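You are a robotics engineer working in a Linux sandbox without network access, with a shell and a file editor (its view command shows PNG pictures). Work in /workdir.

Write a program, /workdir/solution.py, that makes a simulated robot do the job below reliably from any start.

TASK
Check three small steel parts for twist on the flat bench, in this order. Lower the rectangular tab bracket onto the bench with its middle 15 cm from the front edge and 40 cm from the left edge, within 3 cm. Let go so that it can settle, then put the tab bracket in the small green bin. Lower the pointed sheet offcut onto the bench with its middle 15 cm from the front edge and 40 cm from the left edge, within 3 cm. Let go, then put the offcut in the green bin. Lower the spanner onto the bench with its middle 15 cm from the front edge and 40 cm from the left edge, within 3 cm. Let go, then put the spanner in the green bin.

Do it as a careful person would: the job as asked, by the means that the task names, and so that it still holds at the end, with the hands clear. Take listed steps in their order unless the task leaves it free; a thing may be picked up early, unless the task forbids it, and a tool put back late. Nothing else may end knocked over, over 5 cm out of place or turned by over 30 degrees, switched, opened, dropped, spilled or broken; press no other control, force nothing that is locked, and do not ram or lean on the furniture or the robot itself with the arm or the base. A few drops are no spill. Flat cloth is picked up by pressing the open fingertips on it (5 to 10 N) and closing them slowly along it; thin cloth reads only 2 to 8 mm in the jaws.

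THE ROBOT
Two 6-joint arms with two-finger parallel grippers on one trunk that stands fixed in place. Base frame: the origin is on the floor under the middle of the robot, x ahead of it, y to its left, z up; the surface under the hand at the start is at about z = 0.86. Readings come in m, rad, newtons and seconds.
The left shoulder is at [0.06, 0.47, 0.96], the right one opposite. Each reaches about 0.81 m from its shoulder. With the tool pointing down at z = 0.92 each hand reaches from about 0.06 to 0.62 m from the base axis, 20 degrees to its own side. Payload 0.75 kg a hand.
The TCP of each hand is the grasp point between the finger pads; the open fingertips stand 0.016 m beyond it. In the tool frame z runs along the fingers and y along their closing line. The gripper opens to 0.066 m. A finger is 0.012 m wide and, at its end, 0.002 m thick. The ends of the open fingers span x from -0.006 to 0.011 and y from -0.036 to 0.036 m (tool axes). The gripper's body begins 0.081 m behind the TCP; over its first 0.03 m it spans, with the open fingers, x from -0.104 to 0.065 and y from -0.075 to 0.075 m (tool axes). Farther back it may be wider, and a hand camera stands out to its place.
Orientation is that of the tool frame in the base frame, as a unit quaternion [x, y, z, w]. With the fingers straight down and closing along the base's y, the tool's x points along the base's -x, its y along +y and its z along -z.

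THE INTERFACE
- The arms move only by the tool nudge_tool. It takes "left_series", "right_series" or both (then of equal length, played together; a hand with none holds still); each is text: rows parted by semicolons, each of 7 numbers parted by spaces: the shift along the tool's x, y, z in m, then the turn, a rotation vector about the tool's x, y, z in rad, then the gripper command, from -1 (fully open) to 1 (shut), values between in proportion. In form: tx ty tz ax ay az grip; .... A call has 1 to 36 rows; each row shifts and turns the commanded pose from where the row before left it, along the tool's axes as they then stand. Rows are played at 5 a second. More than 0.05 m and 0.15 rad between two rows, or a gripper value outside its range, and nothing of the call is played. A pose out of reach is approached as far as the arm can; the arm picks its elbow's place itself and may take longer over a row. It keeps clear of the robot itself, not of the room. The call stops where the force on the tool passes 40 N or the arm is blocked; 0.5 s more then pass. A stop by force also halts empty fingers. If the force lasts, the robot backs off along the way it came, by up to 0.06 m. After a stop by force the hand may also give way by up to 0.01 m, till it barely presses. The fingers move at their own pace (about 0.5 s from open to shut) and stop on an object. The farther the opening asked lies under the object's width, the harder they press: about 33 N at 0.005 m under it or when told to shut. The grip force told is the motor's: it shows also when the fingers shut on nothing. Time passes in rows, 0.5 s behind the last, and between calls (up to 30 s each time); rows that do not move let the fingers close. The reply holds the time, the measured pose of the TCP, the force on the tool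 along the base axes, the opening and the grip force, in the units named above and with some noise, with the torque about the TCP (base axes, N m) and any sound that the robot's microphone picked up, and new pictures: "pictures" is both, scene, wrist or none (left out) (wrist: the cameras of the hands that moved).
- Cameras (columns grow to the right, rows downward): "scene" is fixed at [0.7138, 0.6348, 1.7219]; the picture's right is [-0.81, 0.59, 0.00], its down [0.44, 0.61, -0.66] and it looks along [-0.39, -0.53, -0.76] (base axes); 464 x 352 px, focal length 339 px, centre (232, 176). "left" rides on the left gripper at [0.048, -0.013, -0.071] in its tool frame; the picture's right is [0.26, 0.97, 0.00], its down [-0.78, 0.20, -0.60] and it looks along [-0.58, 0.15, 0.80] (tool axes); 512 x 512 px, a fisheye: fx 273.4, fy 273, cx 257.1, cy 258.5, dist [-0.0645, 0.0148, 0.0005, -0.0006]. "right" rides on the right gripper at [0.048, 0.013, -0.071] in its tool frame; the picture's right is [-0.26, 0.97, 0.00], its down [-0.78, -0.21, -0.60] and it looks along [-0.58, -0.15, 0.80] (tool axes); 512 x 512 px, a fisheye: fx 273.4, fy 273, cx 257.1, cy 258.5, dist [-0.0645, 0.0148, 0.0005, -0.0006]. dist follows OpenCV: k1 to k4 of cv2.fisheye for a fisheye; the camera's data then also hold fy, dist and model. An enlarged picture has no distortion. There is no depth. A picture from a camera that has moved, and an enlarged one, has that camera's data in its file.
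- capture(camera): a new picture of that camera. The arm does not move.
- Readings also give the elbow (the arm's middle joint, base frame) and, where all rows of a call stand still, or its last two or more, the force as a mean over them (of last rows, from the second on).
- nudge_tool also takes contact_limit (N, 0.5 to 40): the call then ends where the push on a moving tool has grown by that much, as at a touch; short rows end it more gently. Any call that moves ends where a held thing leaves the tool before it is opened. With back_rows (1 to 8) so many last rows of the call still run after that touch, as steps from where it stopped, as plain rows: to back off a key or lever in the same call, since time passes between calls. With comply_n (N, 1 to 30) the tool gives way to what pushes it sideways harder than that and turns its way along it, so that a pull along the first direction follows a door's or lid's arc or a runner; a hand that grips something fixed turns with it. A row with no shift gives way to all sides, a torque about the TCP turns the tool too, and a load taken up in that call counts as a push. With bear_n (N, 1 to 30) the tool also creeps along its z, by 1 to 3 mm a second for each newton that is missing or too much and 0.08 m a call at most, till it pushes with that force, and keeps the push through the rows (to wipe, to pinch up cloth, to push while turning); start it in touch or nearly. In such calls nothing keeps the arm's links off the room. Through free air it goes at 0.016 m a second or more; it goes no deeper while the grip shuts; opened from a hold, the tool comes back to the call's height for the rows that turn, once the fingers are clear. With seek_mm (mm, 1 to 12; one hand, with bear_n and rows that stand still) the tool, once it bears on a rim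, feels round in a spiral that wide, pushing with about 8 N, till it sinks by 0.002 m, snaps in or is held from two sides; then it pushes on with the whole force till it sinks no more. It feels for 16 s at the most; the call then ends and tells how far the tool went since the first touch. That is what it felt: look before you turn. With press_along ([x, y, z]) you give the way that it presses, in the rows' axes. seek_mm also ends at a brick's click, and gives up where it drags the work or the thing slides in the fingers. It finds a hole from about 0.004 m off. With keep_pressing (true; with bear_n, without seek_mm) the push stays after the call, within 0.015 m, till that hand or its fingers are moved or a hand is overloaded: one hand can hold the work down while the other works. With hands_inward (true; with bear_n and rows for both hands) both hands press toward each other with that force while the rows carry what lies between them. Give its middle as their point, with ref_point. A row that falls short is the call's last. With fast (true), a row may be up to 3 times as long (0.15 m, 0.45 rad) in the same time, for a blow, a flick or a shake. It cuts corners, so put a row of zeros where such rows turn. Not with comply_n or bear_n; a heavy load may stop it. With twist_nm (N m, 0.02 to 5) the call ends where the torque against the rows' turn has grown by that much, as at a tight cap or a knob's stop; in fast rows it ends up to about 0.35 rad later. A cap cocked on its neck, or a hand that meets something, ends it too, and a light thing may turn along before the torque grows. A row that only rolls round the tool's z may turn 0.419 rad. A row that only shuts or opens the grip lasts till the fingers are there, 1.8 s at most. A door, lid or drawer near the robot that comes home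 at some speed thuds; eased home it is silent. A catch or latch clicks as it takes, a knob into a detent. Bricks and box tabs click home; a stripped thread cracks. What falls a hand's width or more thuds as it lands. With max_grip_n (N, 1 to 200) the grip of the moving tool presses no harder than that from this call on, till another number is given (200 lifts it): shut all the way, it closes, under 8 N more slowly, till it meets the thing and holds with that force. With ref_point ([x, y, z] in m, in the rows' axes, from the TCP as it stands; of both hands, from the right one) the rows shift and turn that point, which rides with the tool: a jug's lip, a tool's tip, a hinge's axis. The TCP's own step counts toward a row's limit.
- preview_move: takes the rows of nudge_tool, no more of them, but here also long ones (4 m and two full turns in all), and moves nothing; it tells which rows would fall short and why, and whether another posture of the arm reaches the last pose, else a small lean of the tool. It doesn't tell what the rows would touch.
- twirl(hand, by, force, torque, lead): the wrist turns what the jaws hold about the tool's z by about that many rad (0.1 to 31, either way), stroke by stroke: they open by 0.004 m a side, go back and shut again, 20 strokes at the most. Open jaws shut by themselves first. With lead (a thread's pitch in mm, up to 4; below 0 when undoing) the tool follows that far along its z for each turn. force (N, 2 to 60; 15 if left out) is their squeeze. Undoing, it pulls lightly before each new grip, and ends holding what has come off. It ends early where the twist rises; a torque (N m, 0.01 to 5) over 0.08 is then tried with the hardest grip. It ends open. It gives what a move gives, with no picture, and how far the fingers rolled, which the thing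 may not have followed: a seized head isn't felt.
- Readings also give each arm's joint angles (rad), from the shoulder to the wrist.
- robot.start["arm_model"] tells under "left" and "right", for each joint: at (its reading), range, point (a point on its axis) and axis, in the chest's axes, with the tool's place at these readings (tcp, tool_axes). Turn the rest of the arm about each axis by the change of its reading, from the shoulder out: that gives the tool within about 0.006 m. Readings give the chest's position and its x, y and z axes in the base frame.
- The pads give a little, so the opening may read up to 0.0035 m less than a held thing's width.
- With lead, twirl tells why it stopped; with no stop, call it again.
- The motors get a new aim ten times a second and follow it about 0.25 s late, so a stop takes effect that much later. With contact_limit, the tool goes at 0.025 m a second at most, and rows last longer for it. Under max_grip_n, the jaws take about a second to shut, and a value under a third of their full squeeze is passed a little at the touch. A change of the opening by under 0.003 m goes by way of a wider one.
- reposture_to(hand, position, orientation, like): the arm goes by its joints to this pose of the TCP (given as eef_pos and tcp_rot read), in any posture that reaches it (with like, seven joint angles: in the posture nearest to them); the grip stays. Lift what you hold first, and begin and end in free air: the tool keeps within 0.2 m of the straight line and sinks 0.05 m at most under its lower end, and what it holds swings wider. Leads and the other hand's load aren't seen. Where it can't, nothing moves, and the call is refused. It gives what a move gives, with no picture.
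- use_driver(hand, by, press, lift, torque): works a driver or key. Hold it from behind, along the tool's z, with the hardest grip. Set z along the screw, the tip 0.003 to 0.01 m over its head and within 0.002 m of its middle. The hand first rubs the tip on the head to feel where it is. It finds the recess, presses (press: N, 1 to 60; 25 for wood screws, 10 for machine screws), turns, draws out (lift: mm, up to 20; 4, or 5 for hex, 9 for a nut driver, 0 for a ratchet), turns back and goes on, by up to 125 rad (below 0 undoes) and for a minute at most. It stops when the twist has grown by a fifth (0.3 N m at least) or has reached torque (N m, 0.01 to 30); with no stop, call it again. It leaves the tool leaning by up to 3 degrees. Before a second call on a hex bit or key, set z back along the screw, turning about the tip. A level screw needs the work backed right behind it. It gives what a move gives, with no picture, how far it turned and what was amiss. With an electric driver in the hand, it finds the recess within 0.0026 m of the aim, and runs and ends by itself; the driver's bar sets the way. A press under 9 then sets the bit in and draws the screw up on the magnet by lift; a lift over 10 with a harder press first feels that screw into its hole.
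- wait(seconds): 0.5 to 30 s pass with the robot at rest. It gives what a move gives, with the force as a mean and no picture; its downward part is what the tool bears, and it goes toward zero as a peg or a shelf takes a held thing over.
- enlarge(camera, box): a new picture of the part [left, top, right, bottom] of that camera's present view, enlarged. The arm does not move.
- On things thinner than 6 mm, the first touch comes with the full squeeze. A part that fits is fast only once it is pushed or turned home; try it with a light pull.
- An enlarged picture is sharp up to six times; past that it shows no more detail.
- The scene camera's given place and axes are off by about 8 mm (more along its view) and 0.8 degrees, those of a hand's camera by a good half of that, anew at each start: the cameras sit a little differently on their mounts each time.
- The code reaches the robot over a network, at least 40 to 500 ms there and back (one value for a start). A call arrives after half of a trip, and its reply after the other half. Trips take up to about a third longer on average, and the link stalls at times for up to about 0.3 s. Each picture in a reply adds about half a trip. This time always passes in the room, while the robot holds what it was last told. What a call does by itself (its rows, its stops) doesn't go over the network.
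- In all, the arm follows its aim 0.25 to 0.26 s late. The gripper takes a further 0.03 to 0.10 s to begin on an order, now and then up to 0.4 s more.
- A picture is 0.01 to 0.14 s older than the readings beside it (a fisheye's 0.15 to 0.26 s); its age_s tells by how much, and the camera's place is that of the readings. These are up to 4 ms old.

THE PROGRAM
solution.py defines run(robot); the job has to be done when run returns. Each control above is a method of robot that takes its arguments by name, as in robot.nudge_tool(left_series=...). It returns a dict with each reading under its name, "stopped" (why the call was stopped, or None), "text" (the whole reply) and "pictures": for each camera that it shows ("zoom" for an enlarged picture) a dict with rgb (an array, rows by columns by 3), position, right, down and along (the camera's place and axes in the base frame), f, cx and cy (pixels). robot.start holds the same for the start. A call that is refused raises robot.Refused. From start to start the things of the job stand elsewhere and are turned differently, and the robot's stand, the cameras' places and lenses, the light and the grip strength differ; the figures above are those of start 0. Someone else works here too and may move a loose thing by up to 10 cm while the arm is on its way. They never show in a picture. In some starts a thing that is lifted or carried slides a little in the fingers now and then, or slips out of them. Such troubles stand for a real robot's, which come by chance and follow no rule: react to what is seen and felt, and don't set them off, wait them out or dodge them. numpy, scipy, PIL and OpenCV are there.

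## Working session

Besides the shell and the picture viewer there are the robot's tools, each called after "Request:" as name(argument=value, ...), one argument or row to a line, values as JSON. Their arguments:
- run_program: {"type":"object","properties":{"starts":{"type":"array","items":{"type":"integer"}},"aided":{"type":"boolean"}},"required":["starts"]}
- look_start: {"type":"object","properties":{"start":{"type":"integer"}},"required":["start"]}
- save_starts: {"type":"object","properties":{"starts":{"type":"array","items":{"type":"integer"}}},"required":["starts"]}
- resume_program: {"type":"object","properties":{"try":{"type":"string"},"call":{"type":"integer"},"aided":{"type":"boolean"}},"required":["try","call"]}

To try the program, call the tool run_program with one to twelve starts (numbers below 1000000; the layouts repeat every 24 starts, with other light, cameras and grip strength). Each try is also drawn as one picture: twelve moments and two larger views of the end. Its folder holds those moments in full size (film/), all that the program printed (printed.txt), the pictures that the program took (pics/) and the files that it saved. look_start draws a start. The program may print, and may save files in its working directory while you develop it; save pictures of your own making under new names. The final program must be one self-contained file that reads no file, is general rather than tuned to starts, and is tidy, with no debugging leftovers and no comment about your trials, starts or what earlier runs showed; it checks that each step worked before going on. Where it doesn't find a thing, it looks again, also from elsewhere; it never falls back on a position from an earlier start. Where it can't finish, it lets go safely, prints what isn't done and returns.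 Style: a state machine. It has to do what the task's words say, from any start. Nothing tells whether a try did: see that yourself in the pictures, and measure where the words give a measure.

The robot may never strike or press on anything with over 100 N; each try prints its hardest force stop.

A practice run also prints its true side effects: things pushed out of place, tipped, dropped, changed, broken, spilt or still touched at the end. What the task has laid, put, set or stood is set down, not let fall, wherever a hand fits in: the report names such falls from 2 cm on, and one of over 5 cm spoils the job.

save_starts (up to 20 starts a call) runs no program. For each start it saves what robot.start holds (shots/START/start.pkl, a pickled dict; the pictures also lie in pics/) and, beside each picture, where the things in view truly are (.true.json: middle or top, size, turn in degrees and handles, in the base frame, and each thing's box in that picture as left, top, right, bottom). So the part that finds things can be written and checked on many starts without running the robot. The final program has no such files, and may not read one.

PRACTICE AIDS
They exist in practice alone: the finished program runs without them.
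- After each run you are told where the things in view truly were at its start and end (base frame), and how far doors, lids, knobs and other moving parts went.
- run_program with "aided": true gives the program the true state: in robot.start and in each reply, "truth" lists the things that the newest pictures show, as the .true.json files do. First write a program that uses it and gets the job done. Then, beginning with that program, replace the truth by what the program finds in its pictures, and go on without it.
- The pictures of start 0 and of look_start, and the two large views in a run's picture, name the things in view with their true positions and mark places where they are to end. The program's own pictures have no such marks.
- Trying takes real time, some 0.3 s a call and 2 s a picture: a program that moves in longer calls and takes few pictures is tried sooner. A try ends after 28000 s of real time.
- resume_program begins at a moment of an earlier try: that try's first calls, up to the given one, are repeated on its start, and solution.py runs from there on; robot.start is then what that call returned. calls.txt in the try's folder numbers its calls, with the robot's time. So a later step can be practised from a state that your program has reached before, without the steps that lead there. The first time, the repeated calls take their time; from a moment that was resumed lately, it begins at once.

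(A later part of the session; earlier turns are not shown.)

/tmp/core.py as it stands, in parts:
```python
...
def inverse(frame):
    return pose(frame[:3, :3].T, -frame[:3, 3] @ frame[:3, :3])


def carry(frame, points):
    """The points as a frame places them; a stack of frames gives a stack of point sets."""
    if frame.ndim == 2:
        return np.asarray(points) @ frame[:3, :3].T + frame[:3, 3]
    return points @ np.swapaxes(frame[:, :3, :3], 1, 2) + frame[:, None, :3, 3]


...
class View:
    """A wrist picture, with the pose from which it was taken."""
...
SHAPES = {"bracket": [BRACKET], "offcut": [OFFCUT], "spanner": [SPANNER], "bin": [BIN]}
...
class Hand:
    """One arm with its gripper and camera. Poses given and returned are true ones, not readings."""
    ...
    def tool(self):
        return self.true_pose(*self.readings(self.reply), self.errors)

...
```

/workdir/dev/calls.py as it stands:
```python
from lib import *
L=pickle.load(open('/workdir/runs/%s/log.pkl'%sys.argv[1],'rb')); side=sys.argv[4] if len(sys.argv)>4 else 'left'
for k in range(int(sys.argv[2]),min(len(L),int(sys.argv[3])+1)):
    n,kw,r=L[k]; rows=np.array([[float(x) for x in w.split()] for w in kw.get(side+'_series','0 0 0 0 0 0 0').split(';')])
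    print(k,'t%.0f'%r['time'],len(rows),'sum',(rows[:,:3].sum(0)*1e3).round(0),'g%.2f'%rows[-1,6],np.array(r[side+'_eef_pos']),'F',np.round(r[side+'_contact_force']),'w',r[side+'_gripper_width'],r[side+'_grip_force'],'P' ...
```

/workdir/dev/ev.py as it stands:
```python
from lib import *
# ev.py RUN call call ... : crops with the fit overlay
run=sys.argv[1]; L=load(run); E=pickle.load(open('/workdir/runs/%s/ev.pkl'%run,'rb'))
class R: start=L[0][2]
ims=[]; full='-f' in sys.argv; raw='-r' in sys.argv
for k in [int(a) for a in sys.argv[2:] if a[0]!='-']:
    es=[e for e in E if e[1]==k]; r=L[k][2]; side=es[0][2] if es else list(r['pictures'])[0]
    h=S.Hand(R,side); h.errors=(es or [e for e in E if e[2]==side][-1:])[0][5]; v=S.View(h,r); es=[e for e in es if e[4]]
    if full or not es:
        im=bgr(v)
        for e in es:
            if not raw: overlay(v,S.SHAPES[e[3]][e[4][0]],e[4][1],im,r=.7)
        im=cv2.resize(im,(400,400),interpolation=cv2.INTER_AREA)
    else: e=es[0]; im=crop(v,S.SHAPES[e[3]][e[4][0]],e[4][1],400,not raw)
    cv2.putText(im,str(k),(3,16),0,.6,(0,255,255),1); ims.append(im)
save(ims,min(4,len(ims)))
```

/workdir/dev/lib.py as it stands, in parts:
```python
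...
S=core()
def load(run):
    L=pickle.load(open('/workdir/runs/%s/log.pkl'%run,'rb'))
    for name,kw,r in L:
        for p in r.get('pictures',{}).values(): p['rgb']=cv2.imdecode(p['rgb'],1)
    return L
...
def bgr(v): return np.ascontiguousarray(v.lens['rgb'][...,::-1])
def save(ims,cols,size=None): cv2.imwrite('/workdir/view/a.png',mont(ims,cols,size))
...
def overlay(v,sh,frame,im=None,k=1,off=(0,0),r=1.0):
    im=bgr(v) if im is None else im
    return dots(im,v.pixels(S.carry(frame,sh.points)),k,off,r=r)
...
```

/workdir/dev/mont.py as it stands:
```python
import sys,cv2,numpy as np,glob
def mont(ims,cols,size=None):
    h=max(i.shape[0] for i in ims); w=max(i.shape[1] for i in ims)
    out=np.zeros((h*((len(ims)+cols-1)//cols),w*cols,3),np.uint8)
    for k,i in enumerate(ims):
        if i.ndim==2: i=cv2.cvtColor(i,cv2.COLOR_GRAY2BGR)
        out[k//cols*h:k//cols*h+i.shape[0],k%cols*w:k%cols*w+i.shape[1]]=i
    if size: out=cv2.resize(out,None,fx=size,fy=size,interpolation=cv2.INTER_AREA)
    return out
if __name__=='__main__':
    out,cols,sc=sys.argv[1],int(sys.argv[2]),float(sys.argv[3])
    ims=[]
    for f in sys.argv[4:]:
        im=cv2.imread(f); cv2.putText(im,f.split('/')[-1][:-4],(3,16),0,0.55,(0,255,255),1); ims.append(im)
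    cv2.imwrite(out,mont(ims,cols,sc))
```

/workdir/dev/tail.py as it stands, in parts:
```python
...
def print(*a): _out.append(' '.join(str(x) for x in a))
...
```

```bash
cd /workdir/dev && python ev.py 014_start4 95 96 98 133 -f -r && cp ../view/a.png /tmp/a1.png && python ev.py 014_start4 98 133 91 92 && python -c "
import cv2,numpy as np
cv2.imwrite('../view/a.png',np.vstack([cv2.imread('/tmp/a1.png'),cv2.imread('../view/a.png')]))"; python calls.py 014_start6 95 104; python calls.py 014_start10 122 131; grep -B12 -A6 "put_back" ../runs/014_start4/trace.txt | cut -c1-140;  python calls.py 014_start17 165 169 right;  python calls.py 014_start17 165 169; grep -A12 "^\[16[4-6]\]" ../runs/014_start17/trace.txt | cut -c1-120 | head -30
```

```text
95 t186 3 sum [0. 0. 0.] g0.27 [0.2675 0.2941 0.8907] F [ 1. -1.  6.] w 0.0246 0.1 P 
96 t187 5 sum [0. 0. 0.] g0.27 [0.2679 0.2932 0.886 ] F [ 2. -1.  7.] w 0.0246 0.0  
97 t189 5 sum [0. 0. 0.] g0.27 [0.2676 0.2932 0.8818] F [ 2. -1.  6.] w 0.0246 0.0  
98 t191 5 sum [0. 0. 0.] g0.27 [0.2676 0.2933 0.878 ] F [ 2. -1. 12.] w 0.0243 0.1  
99 t192 5 sum [0. 0. 0.] g0.27 [0.2676 0.2933 0.878 ] F [ 1. -2. 11.] w 0.0243 0.1  
100 t194 5 sum [0. 0. 0.] g0.27 [0.2677 0.2933 0.878 ] F [ 2. -1. 11.] w 0.0243 0.0  
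101 t195 3 sum [0. 0. 0.] g0.27 [0.2677 0.2933 0.878 ] F [ 1.  0. 11.] w 0.0243 0.1 P 
102 t196 3 sum [0. 0. 0.] g1.00 [0.2683 0.2928 0.8788] F [-2.  1.  1.] w 0.0022 4.4  stopped in row 1 (left hand): the force on the tool passed its limit a
103 t202 3 sum [0. 0. 0.] g1.00 [0.2684 0.2927 0.8788] F [-1.  0.  0.] w 0.0022 4.3 P 
104 t204 6 sum [ -4.   0. -47.] g1.00 [0.2678 0.2936 0.9191] F [ -1.  -1. -10.] w 0.0022 3.9 P 
122 t272 3 sum [0. 0. 0.] g-0.09 [0.3007 0.4949 0.8871] F [ 0. -1.  6.] w 0.036 0.1 P 
123 t275 5 sum [0. 0. 0.] g-0.09 [0.3007 0.4949 0.8834] F [ 1. -3.  7.] w 0.036 0.1  
124 t276 5 sum [0. 0. 0.] g-0.09 [0.3004 0.4948 0.879 ] F [ 2. -1.  8.] w 0.036 0.0  
125 t278 5 sum [0. 0. 0.] g-0.09 [0.3012 0.495  0.8765] F [ 1. -2. 13.] w 0.0363 0.8  
126 t280 5 sum [0. 0. 0.] g-0.09 [0.3011 0.4951 0.8765] F [-1. -1. 10.] w 0.0363 0.7  
127 t282 5 sum [0. 0. 0.] g-0.09 [0.3011 0.4951 0.8765] F [-0. -1.  9.] w 0.0363 0.6  
128 t284 3 sum [0. 0. 0.] g-0.09 [0.3011 0.4951 0.8765] F [-1. -2. 12.] w 0.0363 0.1 P 
129 t285 3 sum [0. 0. 0.] g1.00 [0.2993 0.4952 0.8763] F [-4. -0. -2.] w 0.013 20.1  stopped in row 1 (left hand): the force on the tool passed its limit a
130 t286 3 sum [0. 0. 0.] g1.00 [0.2993 0.4954 0.8764] F [4. 0. 1.] w 0.0127 19.4 P 
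131 t289 6 sum [  2.   2. -48.] g1.00 [0.2988 0.4966 0.9182] F [  1.  -2. -11.] w 0.0127 19.9 P 
    touch True 3 calls [ 0.2 -0.   0.2  0.1  0.5 -8. ] tip 3.0 F [-0.2, -0.6, 9.1]
    fit spanner q0.89 s1.00 [-0.  0. -0.  0.  0. -0.]
   off [-2.8  2.6  2.3]
[220] lift spanner l
   in hand 0.4 0.5 0.0125 [ 0.  -2.7  0.   4.2 -0.1  0.4]
[221] carry_over spanner l
   in hand 0.95 0.33 0.0125 [ 0.  -3.4  0.4  8.8  0.5  1.2]
[222] set_down spanner l
    lower None 1 calls [-0.9 -0.7 -0.3  1.9 -1.  65.2] F [4.1, -4.9, 5.4]
    touch False 3 calls [ -0.    0.    0.2  -1.7  -0.  -34.3] tip 50.1 F [3.7, -4.2, 6.0]
   in hand 0.9 0.33 0.0125 [ 0.1 -4.3  0.6  9.4  0.5  1.7]
   set down False [-4.7  1.5 -0.4  0.4 -0.9 45.9]
[227] put_back spanner l
[227] lift spanner l
   in hand 0.92 0.33 0.0125 [ 0.1 -4.9  0.6 10.   0.5  2.2]
[228] carry_over spanner l
   in hand 0.88 0.33 0.0125 [ 0.1 -4.7  0.5  9.4  0.7  2.6]
[229] set_down spanner l
    lower None 7 calls [ 0.1  0.5 -0.2 -1.8  1.  -3.5] F [3.4, -5.6, 5.7]
165 t330 3 sum [0. 0. 0.] g1.00 [ 0.3535 -0.0124  0.8758] F [-6. -8. -0.] w 0.0015 23.6  
166 t332 9 sum [ -0.   0. -64.] g1.00 [ 0.3524 -0.014   0.9305] F [-10. -15.  -6.] w 0.0015 24.0 P 
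167 t341 36 sum [ 67. -41.  -2.] g1.00 [ 0.4373 -0.0612  0.9336] F [-7. -6. -3.] w 0.0015 24.1  
168 t344 13 sum [-15. -26.  -5.] g1.00 [ 0.4584 -0.0706  0.9318] F [ 5. 11. -0.] w 0.0014 24.4 P 
169 t346 2 sum [ -1.   0. -24.] g1.00 [ 0.4642 -0.0759  0.9501] F [11. 12. -2.] w 0.0015 24.2  
165 t330 1 sum [0. 0. 0.] g0.00 [0.2963 0.4609 1.1357] F [ 3. -1.  0.] w 0.0145 0.1  
166 t332 1 sum [0. 0. 0.] g0.00 [0.2962 0.461  1.1358] F [ 4. -1.  1.] w 0.0145 0.1 P 
167 t341 1 sum [0. 0. 0.] g0.00 [0.296  0.4611 1.1364] F [ 2. -0.  0.] w 0.0145 0.0  
168 t344 1 sum [0. 0. 0.] g0.00 [0.2959 0.4612 1.1365] F [ 4. -1.  1.] w 0.0145 0.0 P 
169 t346 1 sum [0. 0. 0.] g0.00 [0.2958 0.4612 1.1366] F [3. 0. 1.] w 0.0145 0.2  
[165] lift offcut r
   in hand 1.0 1.0 0.0015 [ 0.1 -1.1  0.   1.3 -1.2  0.4]
[166] carry_over offcut r
   in hand 1.0 0.67 0.0014 [ 0.  -1.7  0.3  2.8 -2.1  0.4]
[168] aim_at_bin offcut r
    fit bin q0.20 s0.50 [ 0.  -0.  -2.6  0.4 -1.3  0.1]
    search bin 1 None
[168] look_around offcut r
    search bin 1 [ 0.5314 -0.0885] 90 q0.99 s0.75 0
[170] lift offcut r
   in hand 0.91 0.67 0.0015 [ 0.1  0.   0.2  2.5 -1.6  0.5]
[171] carry_over offcut r
   in hand 0.97 0.67 0.0015 [ 0.1 -0.9  0.1  2.2 -1.9  0.5]
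[172] aim_at_bin offcut r
    fit bin q1.00 s0.75 [ 0.1 -0.  -0.  -0.7 -0.2  2.5]Traceback (most recent call last):
  File "/workdir/dev/ev.py", line 7, in <module>
    es=[e for e in E if e[1]==k]; r=L[k][2]; side=es[0][2] if es else list(r['pictures'])[0]
                                                                      ~~~~~~~~~~~~~~~~~~~^^^
IndexError: list index out of range
```

View /workdir/view/a.png

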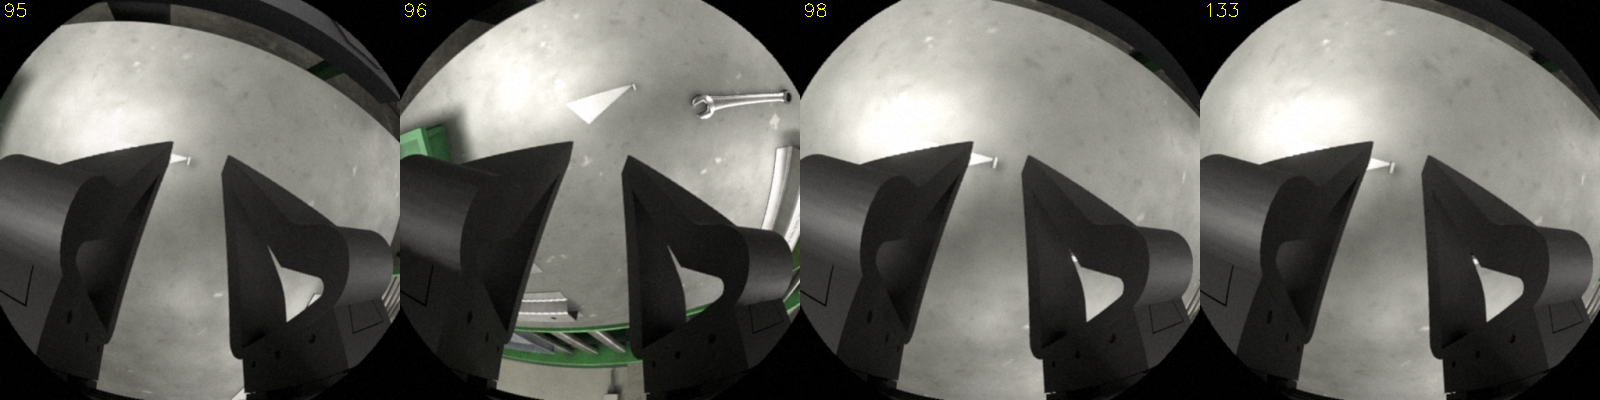

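```bash
cd /workdir/dev && cat > ht.py <<'E'
from lib import *
import re
for run in sys.argv[1:]:
    L=pickle.load(open('/workdir/runs/%s/log.pkl'%run,'rb')); T=open('/workdir/runs/%s/trace.txt'%run).read(); o=[]
    half={'bracket':.011,'offcut':.006,'spanner':.004}
    for m in re.finditer(r'\[(\d+)\] carry_over (\w+) (\w)\n.*\n\[(\d+)\] aim_at_bin',T):
        z=[]
        for k in range(int(m[1]),int(m[4])+1):
            t=[t for t in L[k][2].get('truth') or [] if m[2] in t['name'] and 'goal' not in t['name']]
            z.append('%.0f'%((t[0]['centre'][2]-.86-half[m[2]])*1e3) if t else '-')
        o.append(m[2][0]+m[3]+':'+'/'.join(z))
    print(run[4:],' '.join(o))
E
python ht.py $(cd ../runs; ls -d 014_*); python - <<'E'
from lib import *
L=load('014_start17'); E=pickle.load(open('/workdir/runs/014_start17/ev.pkl','rb'))
class R: start=L[0][2]
h=S.Hand(R,'right'); h.errors=[e for e in E if e[2]=='right'][-1][5]; print(h.errors)
for k in range(160,173): h.reply=L[k][2]; print(k,h.tips,h.angles,np.degrees(np.arccos(-h.tool[2,2])).round())
L=load('014_start4'); E=pickle.load(open('/workdir/runs/014_start4/ev.pkl','rb'))
class R: start=L[0][2]
h=S.Hand(R,'left'); h.errors=E[0][5]; ims=[]
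for k in (219,221,222,226,228):
    h.reply=L[k][2]; t=[t for t in L[k][2]['truth'] if t['name']=='spanner']
    if t: print(k,S.carry(S.inverse(h.tool),t[0]['centre'])*1e3,t[0]['tilt'])
for k in (98,219,221,222):
    v=S.View(h,L[k][2]); im=bgr(v); im[v.clear==0,0]=160
    for e in E:
        if e[1]==k and e[4]: overlay(v,S.SHAPES[e[3]][0],e[4][1],im,r=.8)
    ims.append(cv2.resize(im,(400,400),interpolation=cv2.INTER_AREA))
save(ims,4)
E
```

```text
start0 br:63/76 or:64/82 sr:68/85
start10 bl:71/85 ol:73/75 sl:74/90/97
start11 bl:72/85 ol:75/78 sl:73/81/82
start13 bl:72/82/92 ol:70/92 sl:72/98
start14 bl:72/82 ol:76/77 sl:73/76
start15 bl:73/85 ol:75/80/80 sl:73/93/96
start17 br:58/81 or:55/56/56 or:88/89 sr:61/97
start4 bl:68/89/92 sl:68/108
start6 bl:76/86 ol:75/82/83 sl:76/87
start7 bl:69/91/92 ol:70/94 sl:67/107/113
start8 bl:67/86 ol:63/90 sl:68/94/96
start9 bl:71/84 ol:70/80 sr:65/88
[ 0.     -0.0066 -0.003   0.0149 -0.0146  0.0913 -0.0037  0.0045  0.004   0.0029  0.0003  0.0024]
160 [ 0.3525 -0.0079  0.8661] [ 1.005  0.77   0.991 -0.01   1.398 -2.231] 0.0
161 [ 0.353  -0.007   0.8641] [ 1.005  0.766  1.004 -0.01   1.379 -2.229] 1.0
162 [ 0.3533 -0.0067  0.8642] [ 1.005  0.764  1.005 -0.01   1.375 -2.229] 1.0
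163 [ 0.3533 -0.0067  0.8642] [ 1.004  0.764  1.007 -0.01   1.374 -2.229] 1.0
164 [ 0.3534 -0.0067  0.8642] [ 1.004  0.763  1.009 -0.01   1.372 -2.229] 1.0
165 [ 0.3534 -0.007   0.8643] [ 1.004  0.763  1.009 -0.009  1.374 -2.232] 1.0
166 [ 0.3516 -0.0096  0.9189] [ 1.004  0.766  0.82  -0.007  1.602 -2.231] 1.0
167 [ 0.4379 -0.0562  0.9222] [ 0.833  0.792  0.761 -0.021  1.583 -0.033] 2.0
168 [ 0.4597 -0.0652  0.9207] [ 0.792  0.792  0.77  -0.016  1.538  0.642] 4.0
169 [ 0.4659 -0.0703  0.9391] [ 0.782  0.759  0.77  -0.028  1.538  0.646] 6.0
170 [ 0.4839 -0.077   1.0035] [ 0.749  0.641  0.787 -0.017  1.477 -0.086] 15.0
171 [ 0.4862 -0.0774  0.9573] [ 0.745  0.618  0.986 -0.017  1.288 -0.086] 16.0
172 [ 0.5155 -0.1264  0.9542] [ 0.644  0.717  0.799 -0.01   1.508  0.55 ] 8.0
219 [-14.2638  -5.3932  16.7015] 1
221 [-12.5828  -6.8448  18.056 ] 3
222 [-12.6113  -6.8772  18.3078] 1
226 [-12.4859  -7.1854  18.6317] 1
228 [-12.378   -7.131   18.0231] 1
```

View /workdir/view/a.png

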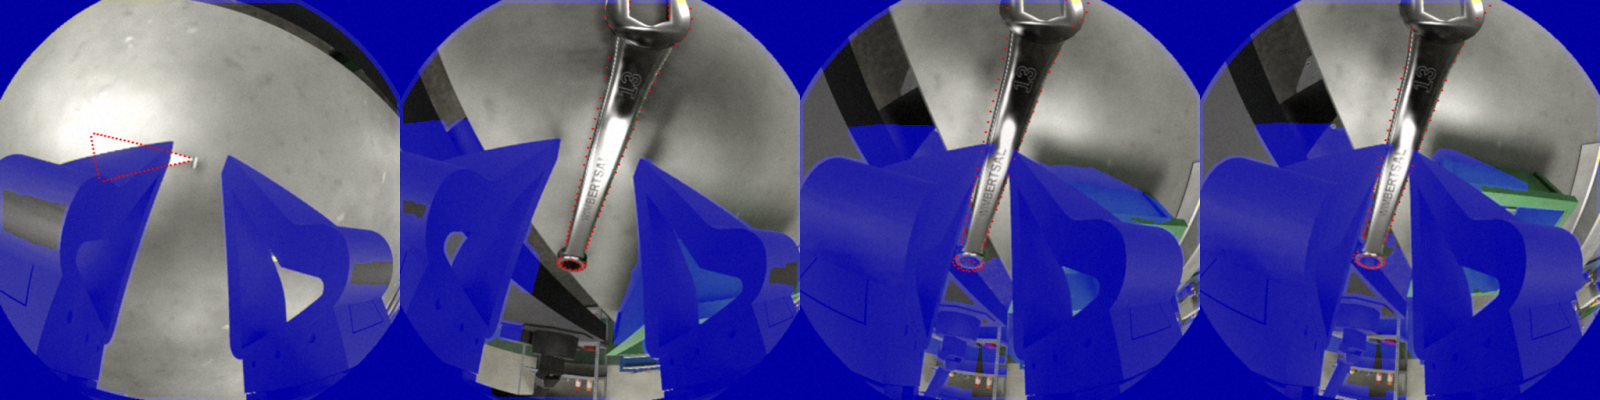

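```bash
cd /workdir && ls && wc -l src/*.py && cat src/a_geometry.py src/b_view.py
```

```text
dev
pics
runs
shots
solution.py
src
start0
view
  162 src/a_geometry.py
  196 src/b_view.py
  260 src/c_find.py
  119 src/d_hand.py
  145 src/e_plan.py
  432 src/f_job.py
 1314 total
"""Lowers three steel parts onto the bench's check spot, one after the other, and puts each in the green bin.

The wrist cameras do all the finding. An arm first looks at the bench from several sides and
works out from the bench's stains where its joints and its camera truly are. Things are then
found by their edges, and grasps and placings are planned with a model of the gripper.
Lengths are in metres and angles in radians; a pose is a 4 x 4 matrix in the base frame.
"""
import itertools
import math
from dataclasses import dataclass, replace

import cv2
import numpy as np
from scipy.optimize import least_squares
from scipy.spatial.transform import Rotation

BENCH_Z = 0.86
SPOT_FROM_FRONT, SPOT_FROM_LEFT, SPOT_TOLERANCE = 0.15, 0.40, 0.03
TIP = 0.016            # the fingertips' lead on the TCP
FULL_OPENING = 0.066
STRETCH = 0.58        # from shoulder to wrist, with the elbow still a little bent
UP = np.array([0.0, 0.0, 1.0])
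DOWNWARD = np.diag([-1.0, 1.0, -1.0])


# ---------------------------------------------------------------- geometry

def unit(v):
    return v / (np.linalg.norm(v, axis=-1, keepdims=True) + 1e-12)


def wrap(angle):
    return (angle + math.pi) % math.tau - math.pi


def turn(vector):
    return cv2.Rodrigues(np.array(vector, float))[0]


def turn_vector(matrix):
    return Rotation.from_matrix(matrix[:3, :3]).as_rotvec()


def orthonormal(columns):
    u, _, v = np.linalg.svd(np.array(columns, float).T)
    return u @ v


def pose(rotation=None, position=(0, 0, 0)):
    out = np.eye(4)
    out[:3, 3] = position
    if rotation is not None:
        out[:3, :3] = rotation
    return out


def flat_pose(x, y, yaw, z=BENCH_Z):
    return pose(turn(yaw * UP), (x, y, z))


def yaw_of(frame):
    return math.atan2(frame[1, 0], frame[0, 0])


def inverse(frame):
    return pose(frame[:3, :3].T, -frame[:3, 3] @ frame[:3, :3])


def carry(frame, points):
    """The points as a frame places them; a stack of frames gives a stack of point sets."""
    if frame.ndim == 2:
        return np.asarray(points) @ frame[:3, :3].T + frame[:3, 3]
    return points @ np.swapaxes(frame[:, :3, :3], 1, 2) + frame[:, None, :3, 3]


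def raised(frame, by):
    return pose(position=by * UP) @ frame


def nudged(frame, change):
    """The frame turned about its own origin by change[:3] and shifted by change[3:], in base axes."""
    return pose(turn(change[:3]) @ frame[:3, :3], frame[:3, 3] + change[3:])


def difference(frame, origin):
    """The change that nudges origin to frame."""
    return np.r_[turn_vector(frame[:3, :3] @ origin[:3, :3].T), frame[:3, 3] - origin[:3, 3]]


def skew(v):
    return np.cross(np.eye(3), v[..., None, :])


class Chain:
    """The joints of one arm."""

    def __init__(self, start, side):
        model = start["arm_model"][side]
        chest = pose(orthonormal(start["chest axes"]), start["chest position"])
        ranges = np.array(model["range"])
        self.moving = ranges[:, 1] > ranges[:, 0]
        self.rest = np.array(model["at"])[self.moving]
        self.axes = unit(np.array(model["axis"])[self.moving]) @ chest[:3, :3].T
        self.points = carry(chest, np.array(model["point"])[self.moving])
        self.tool = chest @ pose(orthonormal(model["tool_axes"]), model["tcp"])
        self.shoulder = self.points[1]
        self.wrist_length = np.linalg.norm(self.tool[:3, 3] - self.points[4])

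    def forward(self, angles):
        """The tool's pose at these angles, and its Jacobian."""
        link, axes, points = np.eye(4), [], []
        for axis, point, angle in zip(self.axes, self.points, angles - self.rest):
            axes.append(link[:3, :3] @ axis)
            points.append(carry(link, point))
            rotation = turn(axis * angle)
            link = link @ pose(rotation, point - rotation @ point)
        tool = link @ self.tool
        return tool, np.c_[axes, np.cross(axes, tool[:3, 3] - points)].T

    def solve(self, target, angles):
        """The angles near the given ones that put the tool at target."""
        for _ in range(40):
            tool, jacobian = self.forward(angles)
            step = np.linalg.solve(jacobian.T @ jacobian + 1e-5 * np.eye(6), jacobian.T @ difference(target, tool))
            angles = angles + np.clip(step, -0.3, 0.3)
            if np.abs(step).max() < 1e-5:
                break
        return angles

    def bearing(self, tools):
        wrist = tools[..., :3, 3] - self.wrist_length * tools[..., :3, 2] - self.shoulder
        return np.arctan2(wrist[..., 1], wrist[..., 0])

    def roll(self, tools):
        """About how far the last joint is turned; 0 has the camera on the shoulder's side."""
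        return wrap(np.arctan2(-tools[..., 1, 0], -tools[..., 0, 0]) - self.bearing(tools))

    def split(self, tool):
        """The tool's lean (a rotation vector) and its spin, counted on the wrist's way round."""
        across = np.cross(-UP, tool[:3, 2])
        lean = unit(across) * math.atan2(np.linalg.norm(across), -tool[2, 2])
        bearing = self.bearing(tool)
        return lean, bearing + wrap(yaw_of(turn(-lean) @ tool[:3, :3] @ DOWNWARD) - bearing)

    def within_reach(self, tools):
        """Leans each tool about its fingertips by as much as the arm's length asks; returns these angles too."""
        tips, length = tools[:, :3, 3] + TIP * tools[:, :3, 2], self.wrist_length + TIP
        out = tips - self.shoulder
        distance = np.linalg.norm(out, axis=1)
        allowed = np.arccos(np.clip((distance ** 2 + length ** 2 - STRETCH ** 2) / (2 * length * distance), -1, 0.9))
        extra = np.maximum(np.arccos(np.clip((unit(out) * tools[:, :3, 2]).sum(1), -1, 1)) - allowed, 0)
        leaning = Rotation.from_rotvec(unit(np.cross(tools[:, :3, 2], out)) * extra[:, None]).as_matrix()
        tools = tools.copy()
        tools[:, :3, :3] = leaning @ tools[:, :3, :3]
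        tools[:, :3, 3] = tips - TIP * tools[:, :3, 2]
        return tools, extra

    def outward_pose(self, position, spin, lean):
        """A pose with the fingers down, leaning away from the shoulder."""
        axis = unit(np.cross(np.subtract(position, self.shoulder), UP))
        return pose(turn(lean * axis) @ turn(spin * UP) @ DOWNWARD, position)


# ---------------------------------------------------------------- pictures

def blur(image, sigma):
    return cv2.GaussianBlur(image, (0, 0), sigma)


def finger_corners(width, side, margin=0.0):
    """Four corners for each cross-section of one finger, in the tool frame; side is 1 or -1."""
    sections = ((TIP + margin, -0.005, 0.008, 0.0, 0.002), (-0.029, -0.020, 0.022, 0.002, 0.020),
                (-0.050, -0.027, 0.028, 0.003, 0.023), (-0.072, -0.020, 0.020, 0.004, 0.026))
    return np.array([[(x, side * (width / 2 + y), z) for x in (x0 - margin, x1 + margin)
                      for y in (y0 - margin, y1 + margin)] for z, x0, x1, y0, y1 in sections])


class View:
    """A wrist picture, with the pose from which it was taken."""

    def __init__(self, hand, reply):
        self.hand, self.lens = hand, reply["pictures"][hand.side]
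        self.angles, self.read_tool = hand.readings(reply)
        self.width = reply[hand.side + "_gripper_width"]
        camera = pose(orthonormal([self.lens[axis] for axis in ("right", "down", "along")]), self.lens["position"])
        self.read_mount = inverse(self.read_tool) @ camera
        self.rgb = self.lens["rgb"].astype(np.float32)
        self.grey = blur(self.rgb.mean(2), 1.5)
        self.smooth = blur(np.sqrt(self.rgb + 4), 0.8)
        self.play = np.zeros(6)
        self.update()

    def mount_for(self, errors):
        return self.read_mount @ nudged(np.eye(4), errors[6:])

    def camera_for(self, errors):
        return nudged(self.hand.true_pose(self.angles, self.read_tool, errors) @ self.mount_for(errors), self.play)

    def update(self):
        """Takes over the hand's present calibration."""
        self.camera = self.camera_for(self.hand.errors)
        self.tool = self.camera @ inverse(self.mount_for(self.hand.errors))
        self.clear, near_fingers = np.zeros((2, *self.grey.shape), np.uint8)
        centre = round(self.lens["cx"]), round(self.lens["cy"])
        cv2.circle(self.clear, centre, round(1.03 * self.lens["f"]), 1, -1)
        self.clear[:4] = self.clear[-4:] = self.clear[:, :4] = self.clear[:, -4:] = 0
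        for side in (1, -1):
            corners = finger_corners(self.width, side, 0.004).reshape(-1, 3)
            middles = (corners[:, None] + corners[None]).reshape(-1, 3) / 2
            near_fingers |= self.covered_by(carry(self.tool, middles))
        dark = near_fingers * (self.grey < np.clip(0.5 * np.median(self.grey[self.clear > near_fingers]), 55, 80))
        dark = cv2.morphologyEx(dark, cv2.MORPH_OPEN, np.ones((5, 5)))
        self.clear[cv2.dilate(cv2.morphologyEx(dark, cv2.MORPH_CLOSE, np.ones((9, 9))), np.ones((7, 7))) > 0] = 0

    def covered_by(self, points):
        hull = cv2.convexHull(self.pixels(points).astype(np.int32))
        return cv2.fillConvexPoly(np.zeros(self.grey.shape, np.uint8), hull, 1)

    def leave_out(self, points):
        self.clear[cv2.dilate(self.covered_by(points), np.ones((13, 13))) > 0] = 0

    def pixels(self, points):
        local = carry(inverse(self.camera), points)
        radius = np.hypot(local[..., 0], local[..., 1]) + 1e-9
        angle = np.minimum(np.arctan2(radius, local[..., 2]), 1.5)
        scale = angle * np.polyval([*self.lens["dist"][::-1], 1], angle ** 2) / radius
        focal, centre = (self.lens["f"], self.lens["fy"]), (self.lens["cx"], self.lens["cy"])
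        return local[..., :2] * scale[..., None] * focal + centre

    @staticmethod
    def sample(image, pixels, how=cv2.INTER_LINEAR):
        return cv2.remap(image, pixels.astype(np.float32), None, how)

    def sees(self, pixels):
        return self.sample(self.clear, pixels, cv2.INTER_NEAREST) > 0

    def grain(self, points):
        """How long a pixel is at most on a level surface at these points."""
        offset = points - self.camera[:3, 3]
        return (offset ** 2).sum(-1) / np.abs(offset[..., 2]) / self.lens["f"]


class Grid:
    """Level raster over the bench: rows run along x and columns along y."""

    def __init__(self, low, high, step, z=BENCH_Z):
        self.low, self.step, self.z = np.array(low, float), step, z
        self.shape = tuple(np.ceil((high - self.low) / step).astype(int))
        self.points = self.at(np.moveaxis(np.indices(self.shape), 0, -1))

    def at(self, cells):
        return np.insert(self.low + self.step * np.asarray(cells), 2, self.z, axis=-1)


# ---------------------------------------------------------------- calibration

# How far the readings may be off: six joints, then the camera's turn and shift on its mount.
ERROR_SPREAD = np.array([0.015, 0.01, 0.01, 0.04, 0.03, 0.05] + [0.005] * 3 + [0.003, 0.003, 0.008])
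# Per pass: search reach in cells, a single view's play (turn, shift) and the outlier scales in rad.
PASSES = ((26, (0.003, 0.001), (0.08, 0.05, 0.03, 0.02, 0.01, 0.006)),
          (8, (0.004, 0.001), (0.02, 0.01, 0.006, 0.004)),
          (4, (0.005, 0.0015), (0.006, 0.004, 0.003, 0.003)))
BENCH_GRID = Grid((0.15, -0.50), (0.75, 0.75), 0.00125)


class Stains:
    """The fine pattern of the bench's top as one view shows it, seen from straight above."""

    def __init__(self, view):
        self.camera = view.camera
        rgb, grey = blur(view.rgb, 1.5), view.grey
        steel = (grey > 0.45 * np.percentile(grey[view.clear > 0], 75)) & (grey < 250)
        steel &= rgb[..., 1] < 1.18 * rgb[..., ::2].mean(2)
        pixels = view.pixels(BENCH_GRID.points)
        usable = view.sample(cv2.erode(view.clear * steel, np.ones((9, 9))), pixels, cv2.INTER_NEAREST)
        self.weight = (usable * (view.grain(BENCH_GRID.points) < 0.0035)).astype(np.float32)
        level = view.sample(np.log(view.rgb.mean(2) + 10), pixels)
        self.weight *= 1 - cv2.dilate((np.abs(self.detail(level)) > 0.11).astype(np.uint8), np.ones((13, 13)))
        self.pattern = np.tanh(self.detail(level) / 0.03)

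    def detail(self, level):
        fine, coarse = (blur(level * self.weight, sigma) / (blur(self.weight, sigma) + 1e-4) for sigma in (1.2, 4))
        return (fine - coarse) * self.weight

    def rays(self, cells):
        return unit(carry(inverse(self.camera), BENCH_GRID.at(cells)))

    def match(self, other, reach, half=14, stride=20):
        """Rays of both cameras to the stains that both show."""
        shared = cv2.blur(self.weight * other.weight, (2 * half + 1,) * 2)
        rim, found = half + reach, []
        for i, j in rim + stride * np.argwhere(shared[rim:-rim:stride, rim:-rim:stride] > 0.75):
            score = cv2.matchTemplate(other.pattern[i - rim:i + rim + 1, j - rim:j + rim + 1],
                                      self.pattern[i - half:i + half + 1, j - half:j + half + 1], cv2.TM_CCORR_NORMED)
            row, column = np.unravel_index(score.argmax(), score.shape)
            if score[row, column] < 0.5 or not (0 < row < 2 * reach and 0 < column < 2 * reach):
                continue
            c = score[row - 1:row + 2, column - 1:column + 2]
            mixed = (c[2, 2] + c[0, 0] - c[2, 0] - c[0, 2]) / 4
            bend = np.array([[c[2, 1] + c[0, 1] - 2 * c[1, 1], mixed], [mixed, c[1, 2] + c[1, 0] - 2 * c[1, 1]]])
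            if np.linalg.eigvalsh(bend)[1] < -0.025:
                peak = (row, column) - np.linalg.solve(bend, [(c[2, 1] - c[0, 1]) / 2, (c[1, 2] - c[1, 0]) / 2])
                found.append((i, j, *((i, j) + peak - reach)))
        found = np.reshape(found, (-1, 4))
        return self.rays(found[:, :2]), other.rays(found[:, 2:])


def ray_misfit(first, second, first_rays, second_rays):
    """By what angles two cameras' rays miss each other on the bench, and how that changes with their poses."""
    out, seen = first_rays @ first[:3, :3].T, second_rays @ second[:3, :3].T
    arm = out * ((BENCH_Z - first[2, 3]) / out[:, 2:])
    back = first[:3, 3] + arm - second[:3, 3]
    length = np.linalg.norm(back, axis=1)[:, None, None]
    across = unit(np.cross(seen, (1, 0, 0)))
    gauge = np.stack([across, np.cross(seen, across)], 1) / length
    misfit = gauge @ back[..., None]
    gauge = gauge - misfit * back[:, None] / length ** 2
    slide = np.eye(3) - out[..., None] * UP / out[:, 2, None, None]
    return misfit[..., 0], np.concatenate([-gauge @ slide @ skew(arm), gauge @ slide, gauge @ skew(back), -gauge], 2)


def adjust(hand, views, matches, play, scale):
    """One Gauss-Newton step on the hand's errors and the views' play; returns the count of good matches."""
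    count = 6 * len(views)
    cameras = [view.camera_for(hand.errors) for view in views]
    effect = np.vstack([np.transpose([difference(view.camera_for(hand.errors + 1e-4 * one), camera) / 1e-4
                                      for one in np.eye(12)]) for view, camera in zip(views, cameras)])
    effect = np.c_[effect, np.eye(count)]
    normal, slope, good = np.zeros((count, count)), np.zeros(count), 0
    for (i, j), rays in matches.items():
        misfit, jacobian = ray_misfit(cameras[i], cameras[j], *rays)
        size = np.linalg.norm(misfit, axis=1)
        weight = 1 / (1 + (size / scale) ** 2) ** 2 / scale ** 2
        index = np.r_[6 * i:6 * i + 6, 6 * j:6 * j + 6]
        normal[np.ix_(index, index)] += np.einsum("n,nai,naj->ij", weight, jacobian, jacobian)
        slope[index] += np.einsum("n,nai,na->i", weight, jacobian, misfit)
        good += np.count_nonzero(size < scale)
    prior = 1 / np.r_[ERROR_SPREAD, np.tile(np.repeat(play, 3), len(views))] ** 2
    state = np.concatenate([hand.errors] + [view.play for view in views])
    state -= np.linalg.solve(effect.T @ normal @ effect + np.diag(prior), effect.T @ slope + prior * state)
    hand.errors = state[:12]
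    for view, values in zip(views, state[12:].reshape(-1, 6)):
        view.play = values
    return good


def calibrate(hand, views):
    """Fits the hand's errors to the views; returns how many stains then agree between them."""
    good = 0
    for reach, play, scales in PASSES[:1] + PASSES:
        stains = [Stains(view) for view in views]
        matches = {(i, j): stains[i].match(stains[j], reach) for i in range(len(views)) for j in range(i)}
        for scale in scales:
            good = adjust(hand, views, matches, play, scale)
        for view in views:
            view.update()
    return good
```

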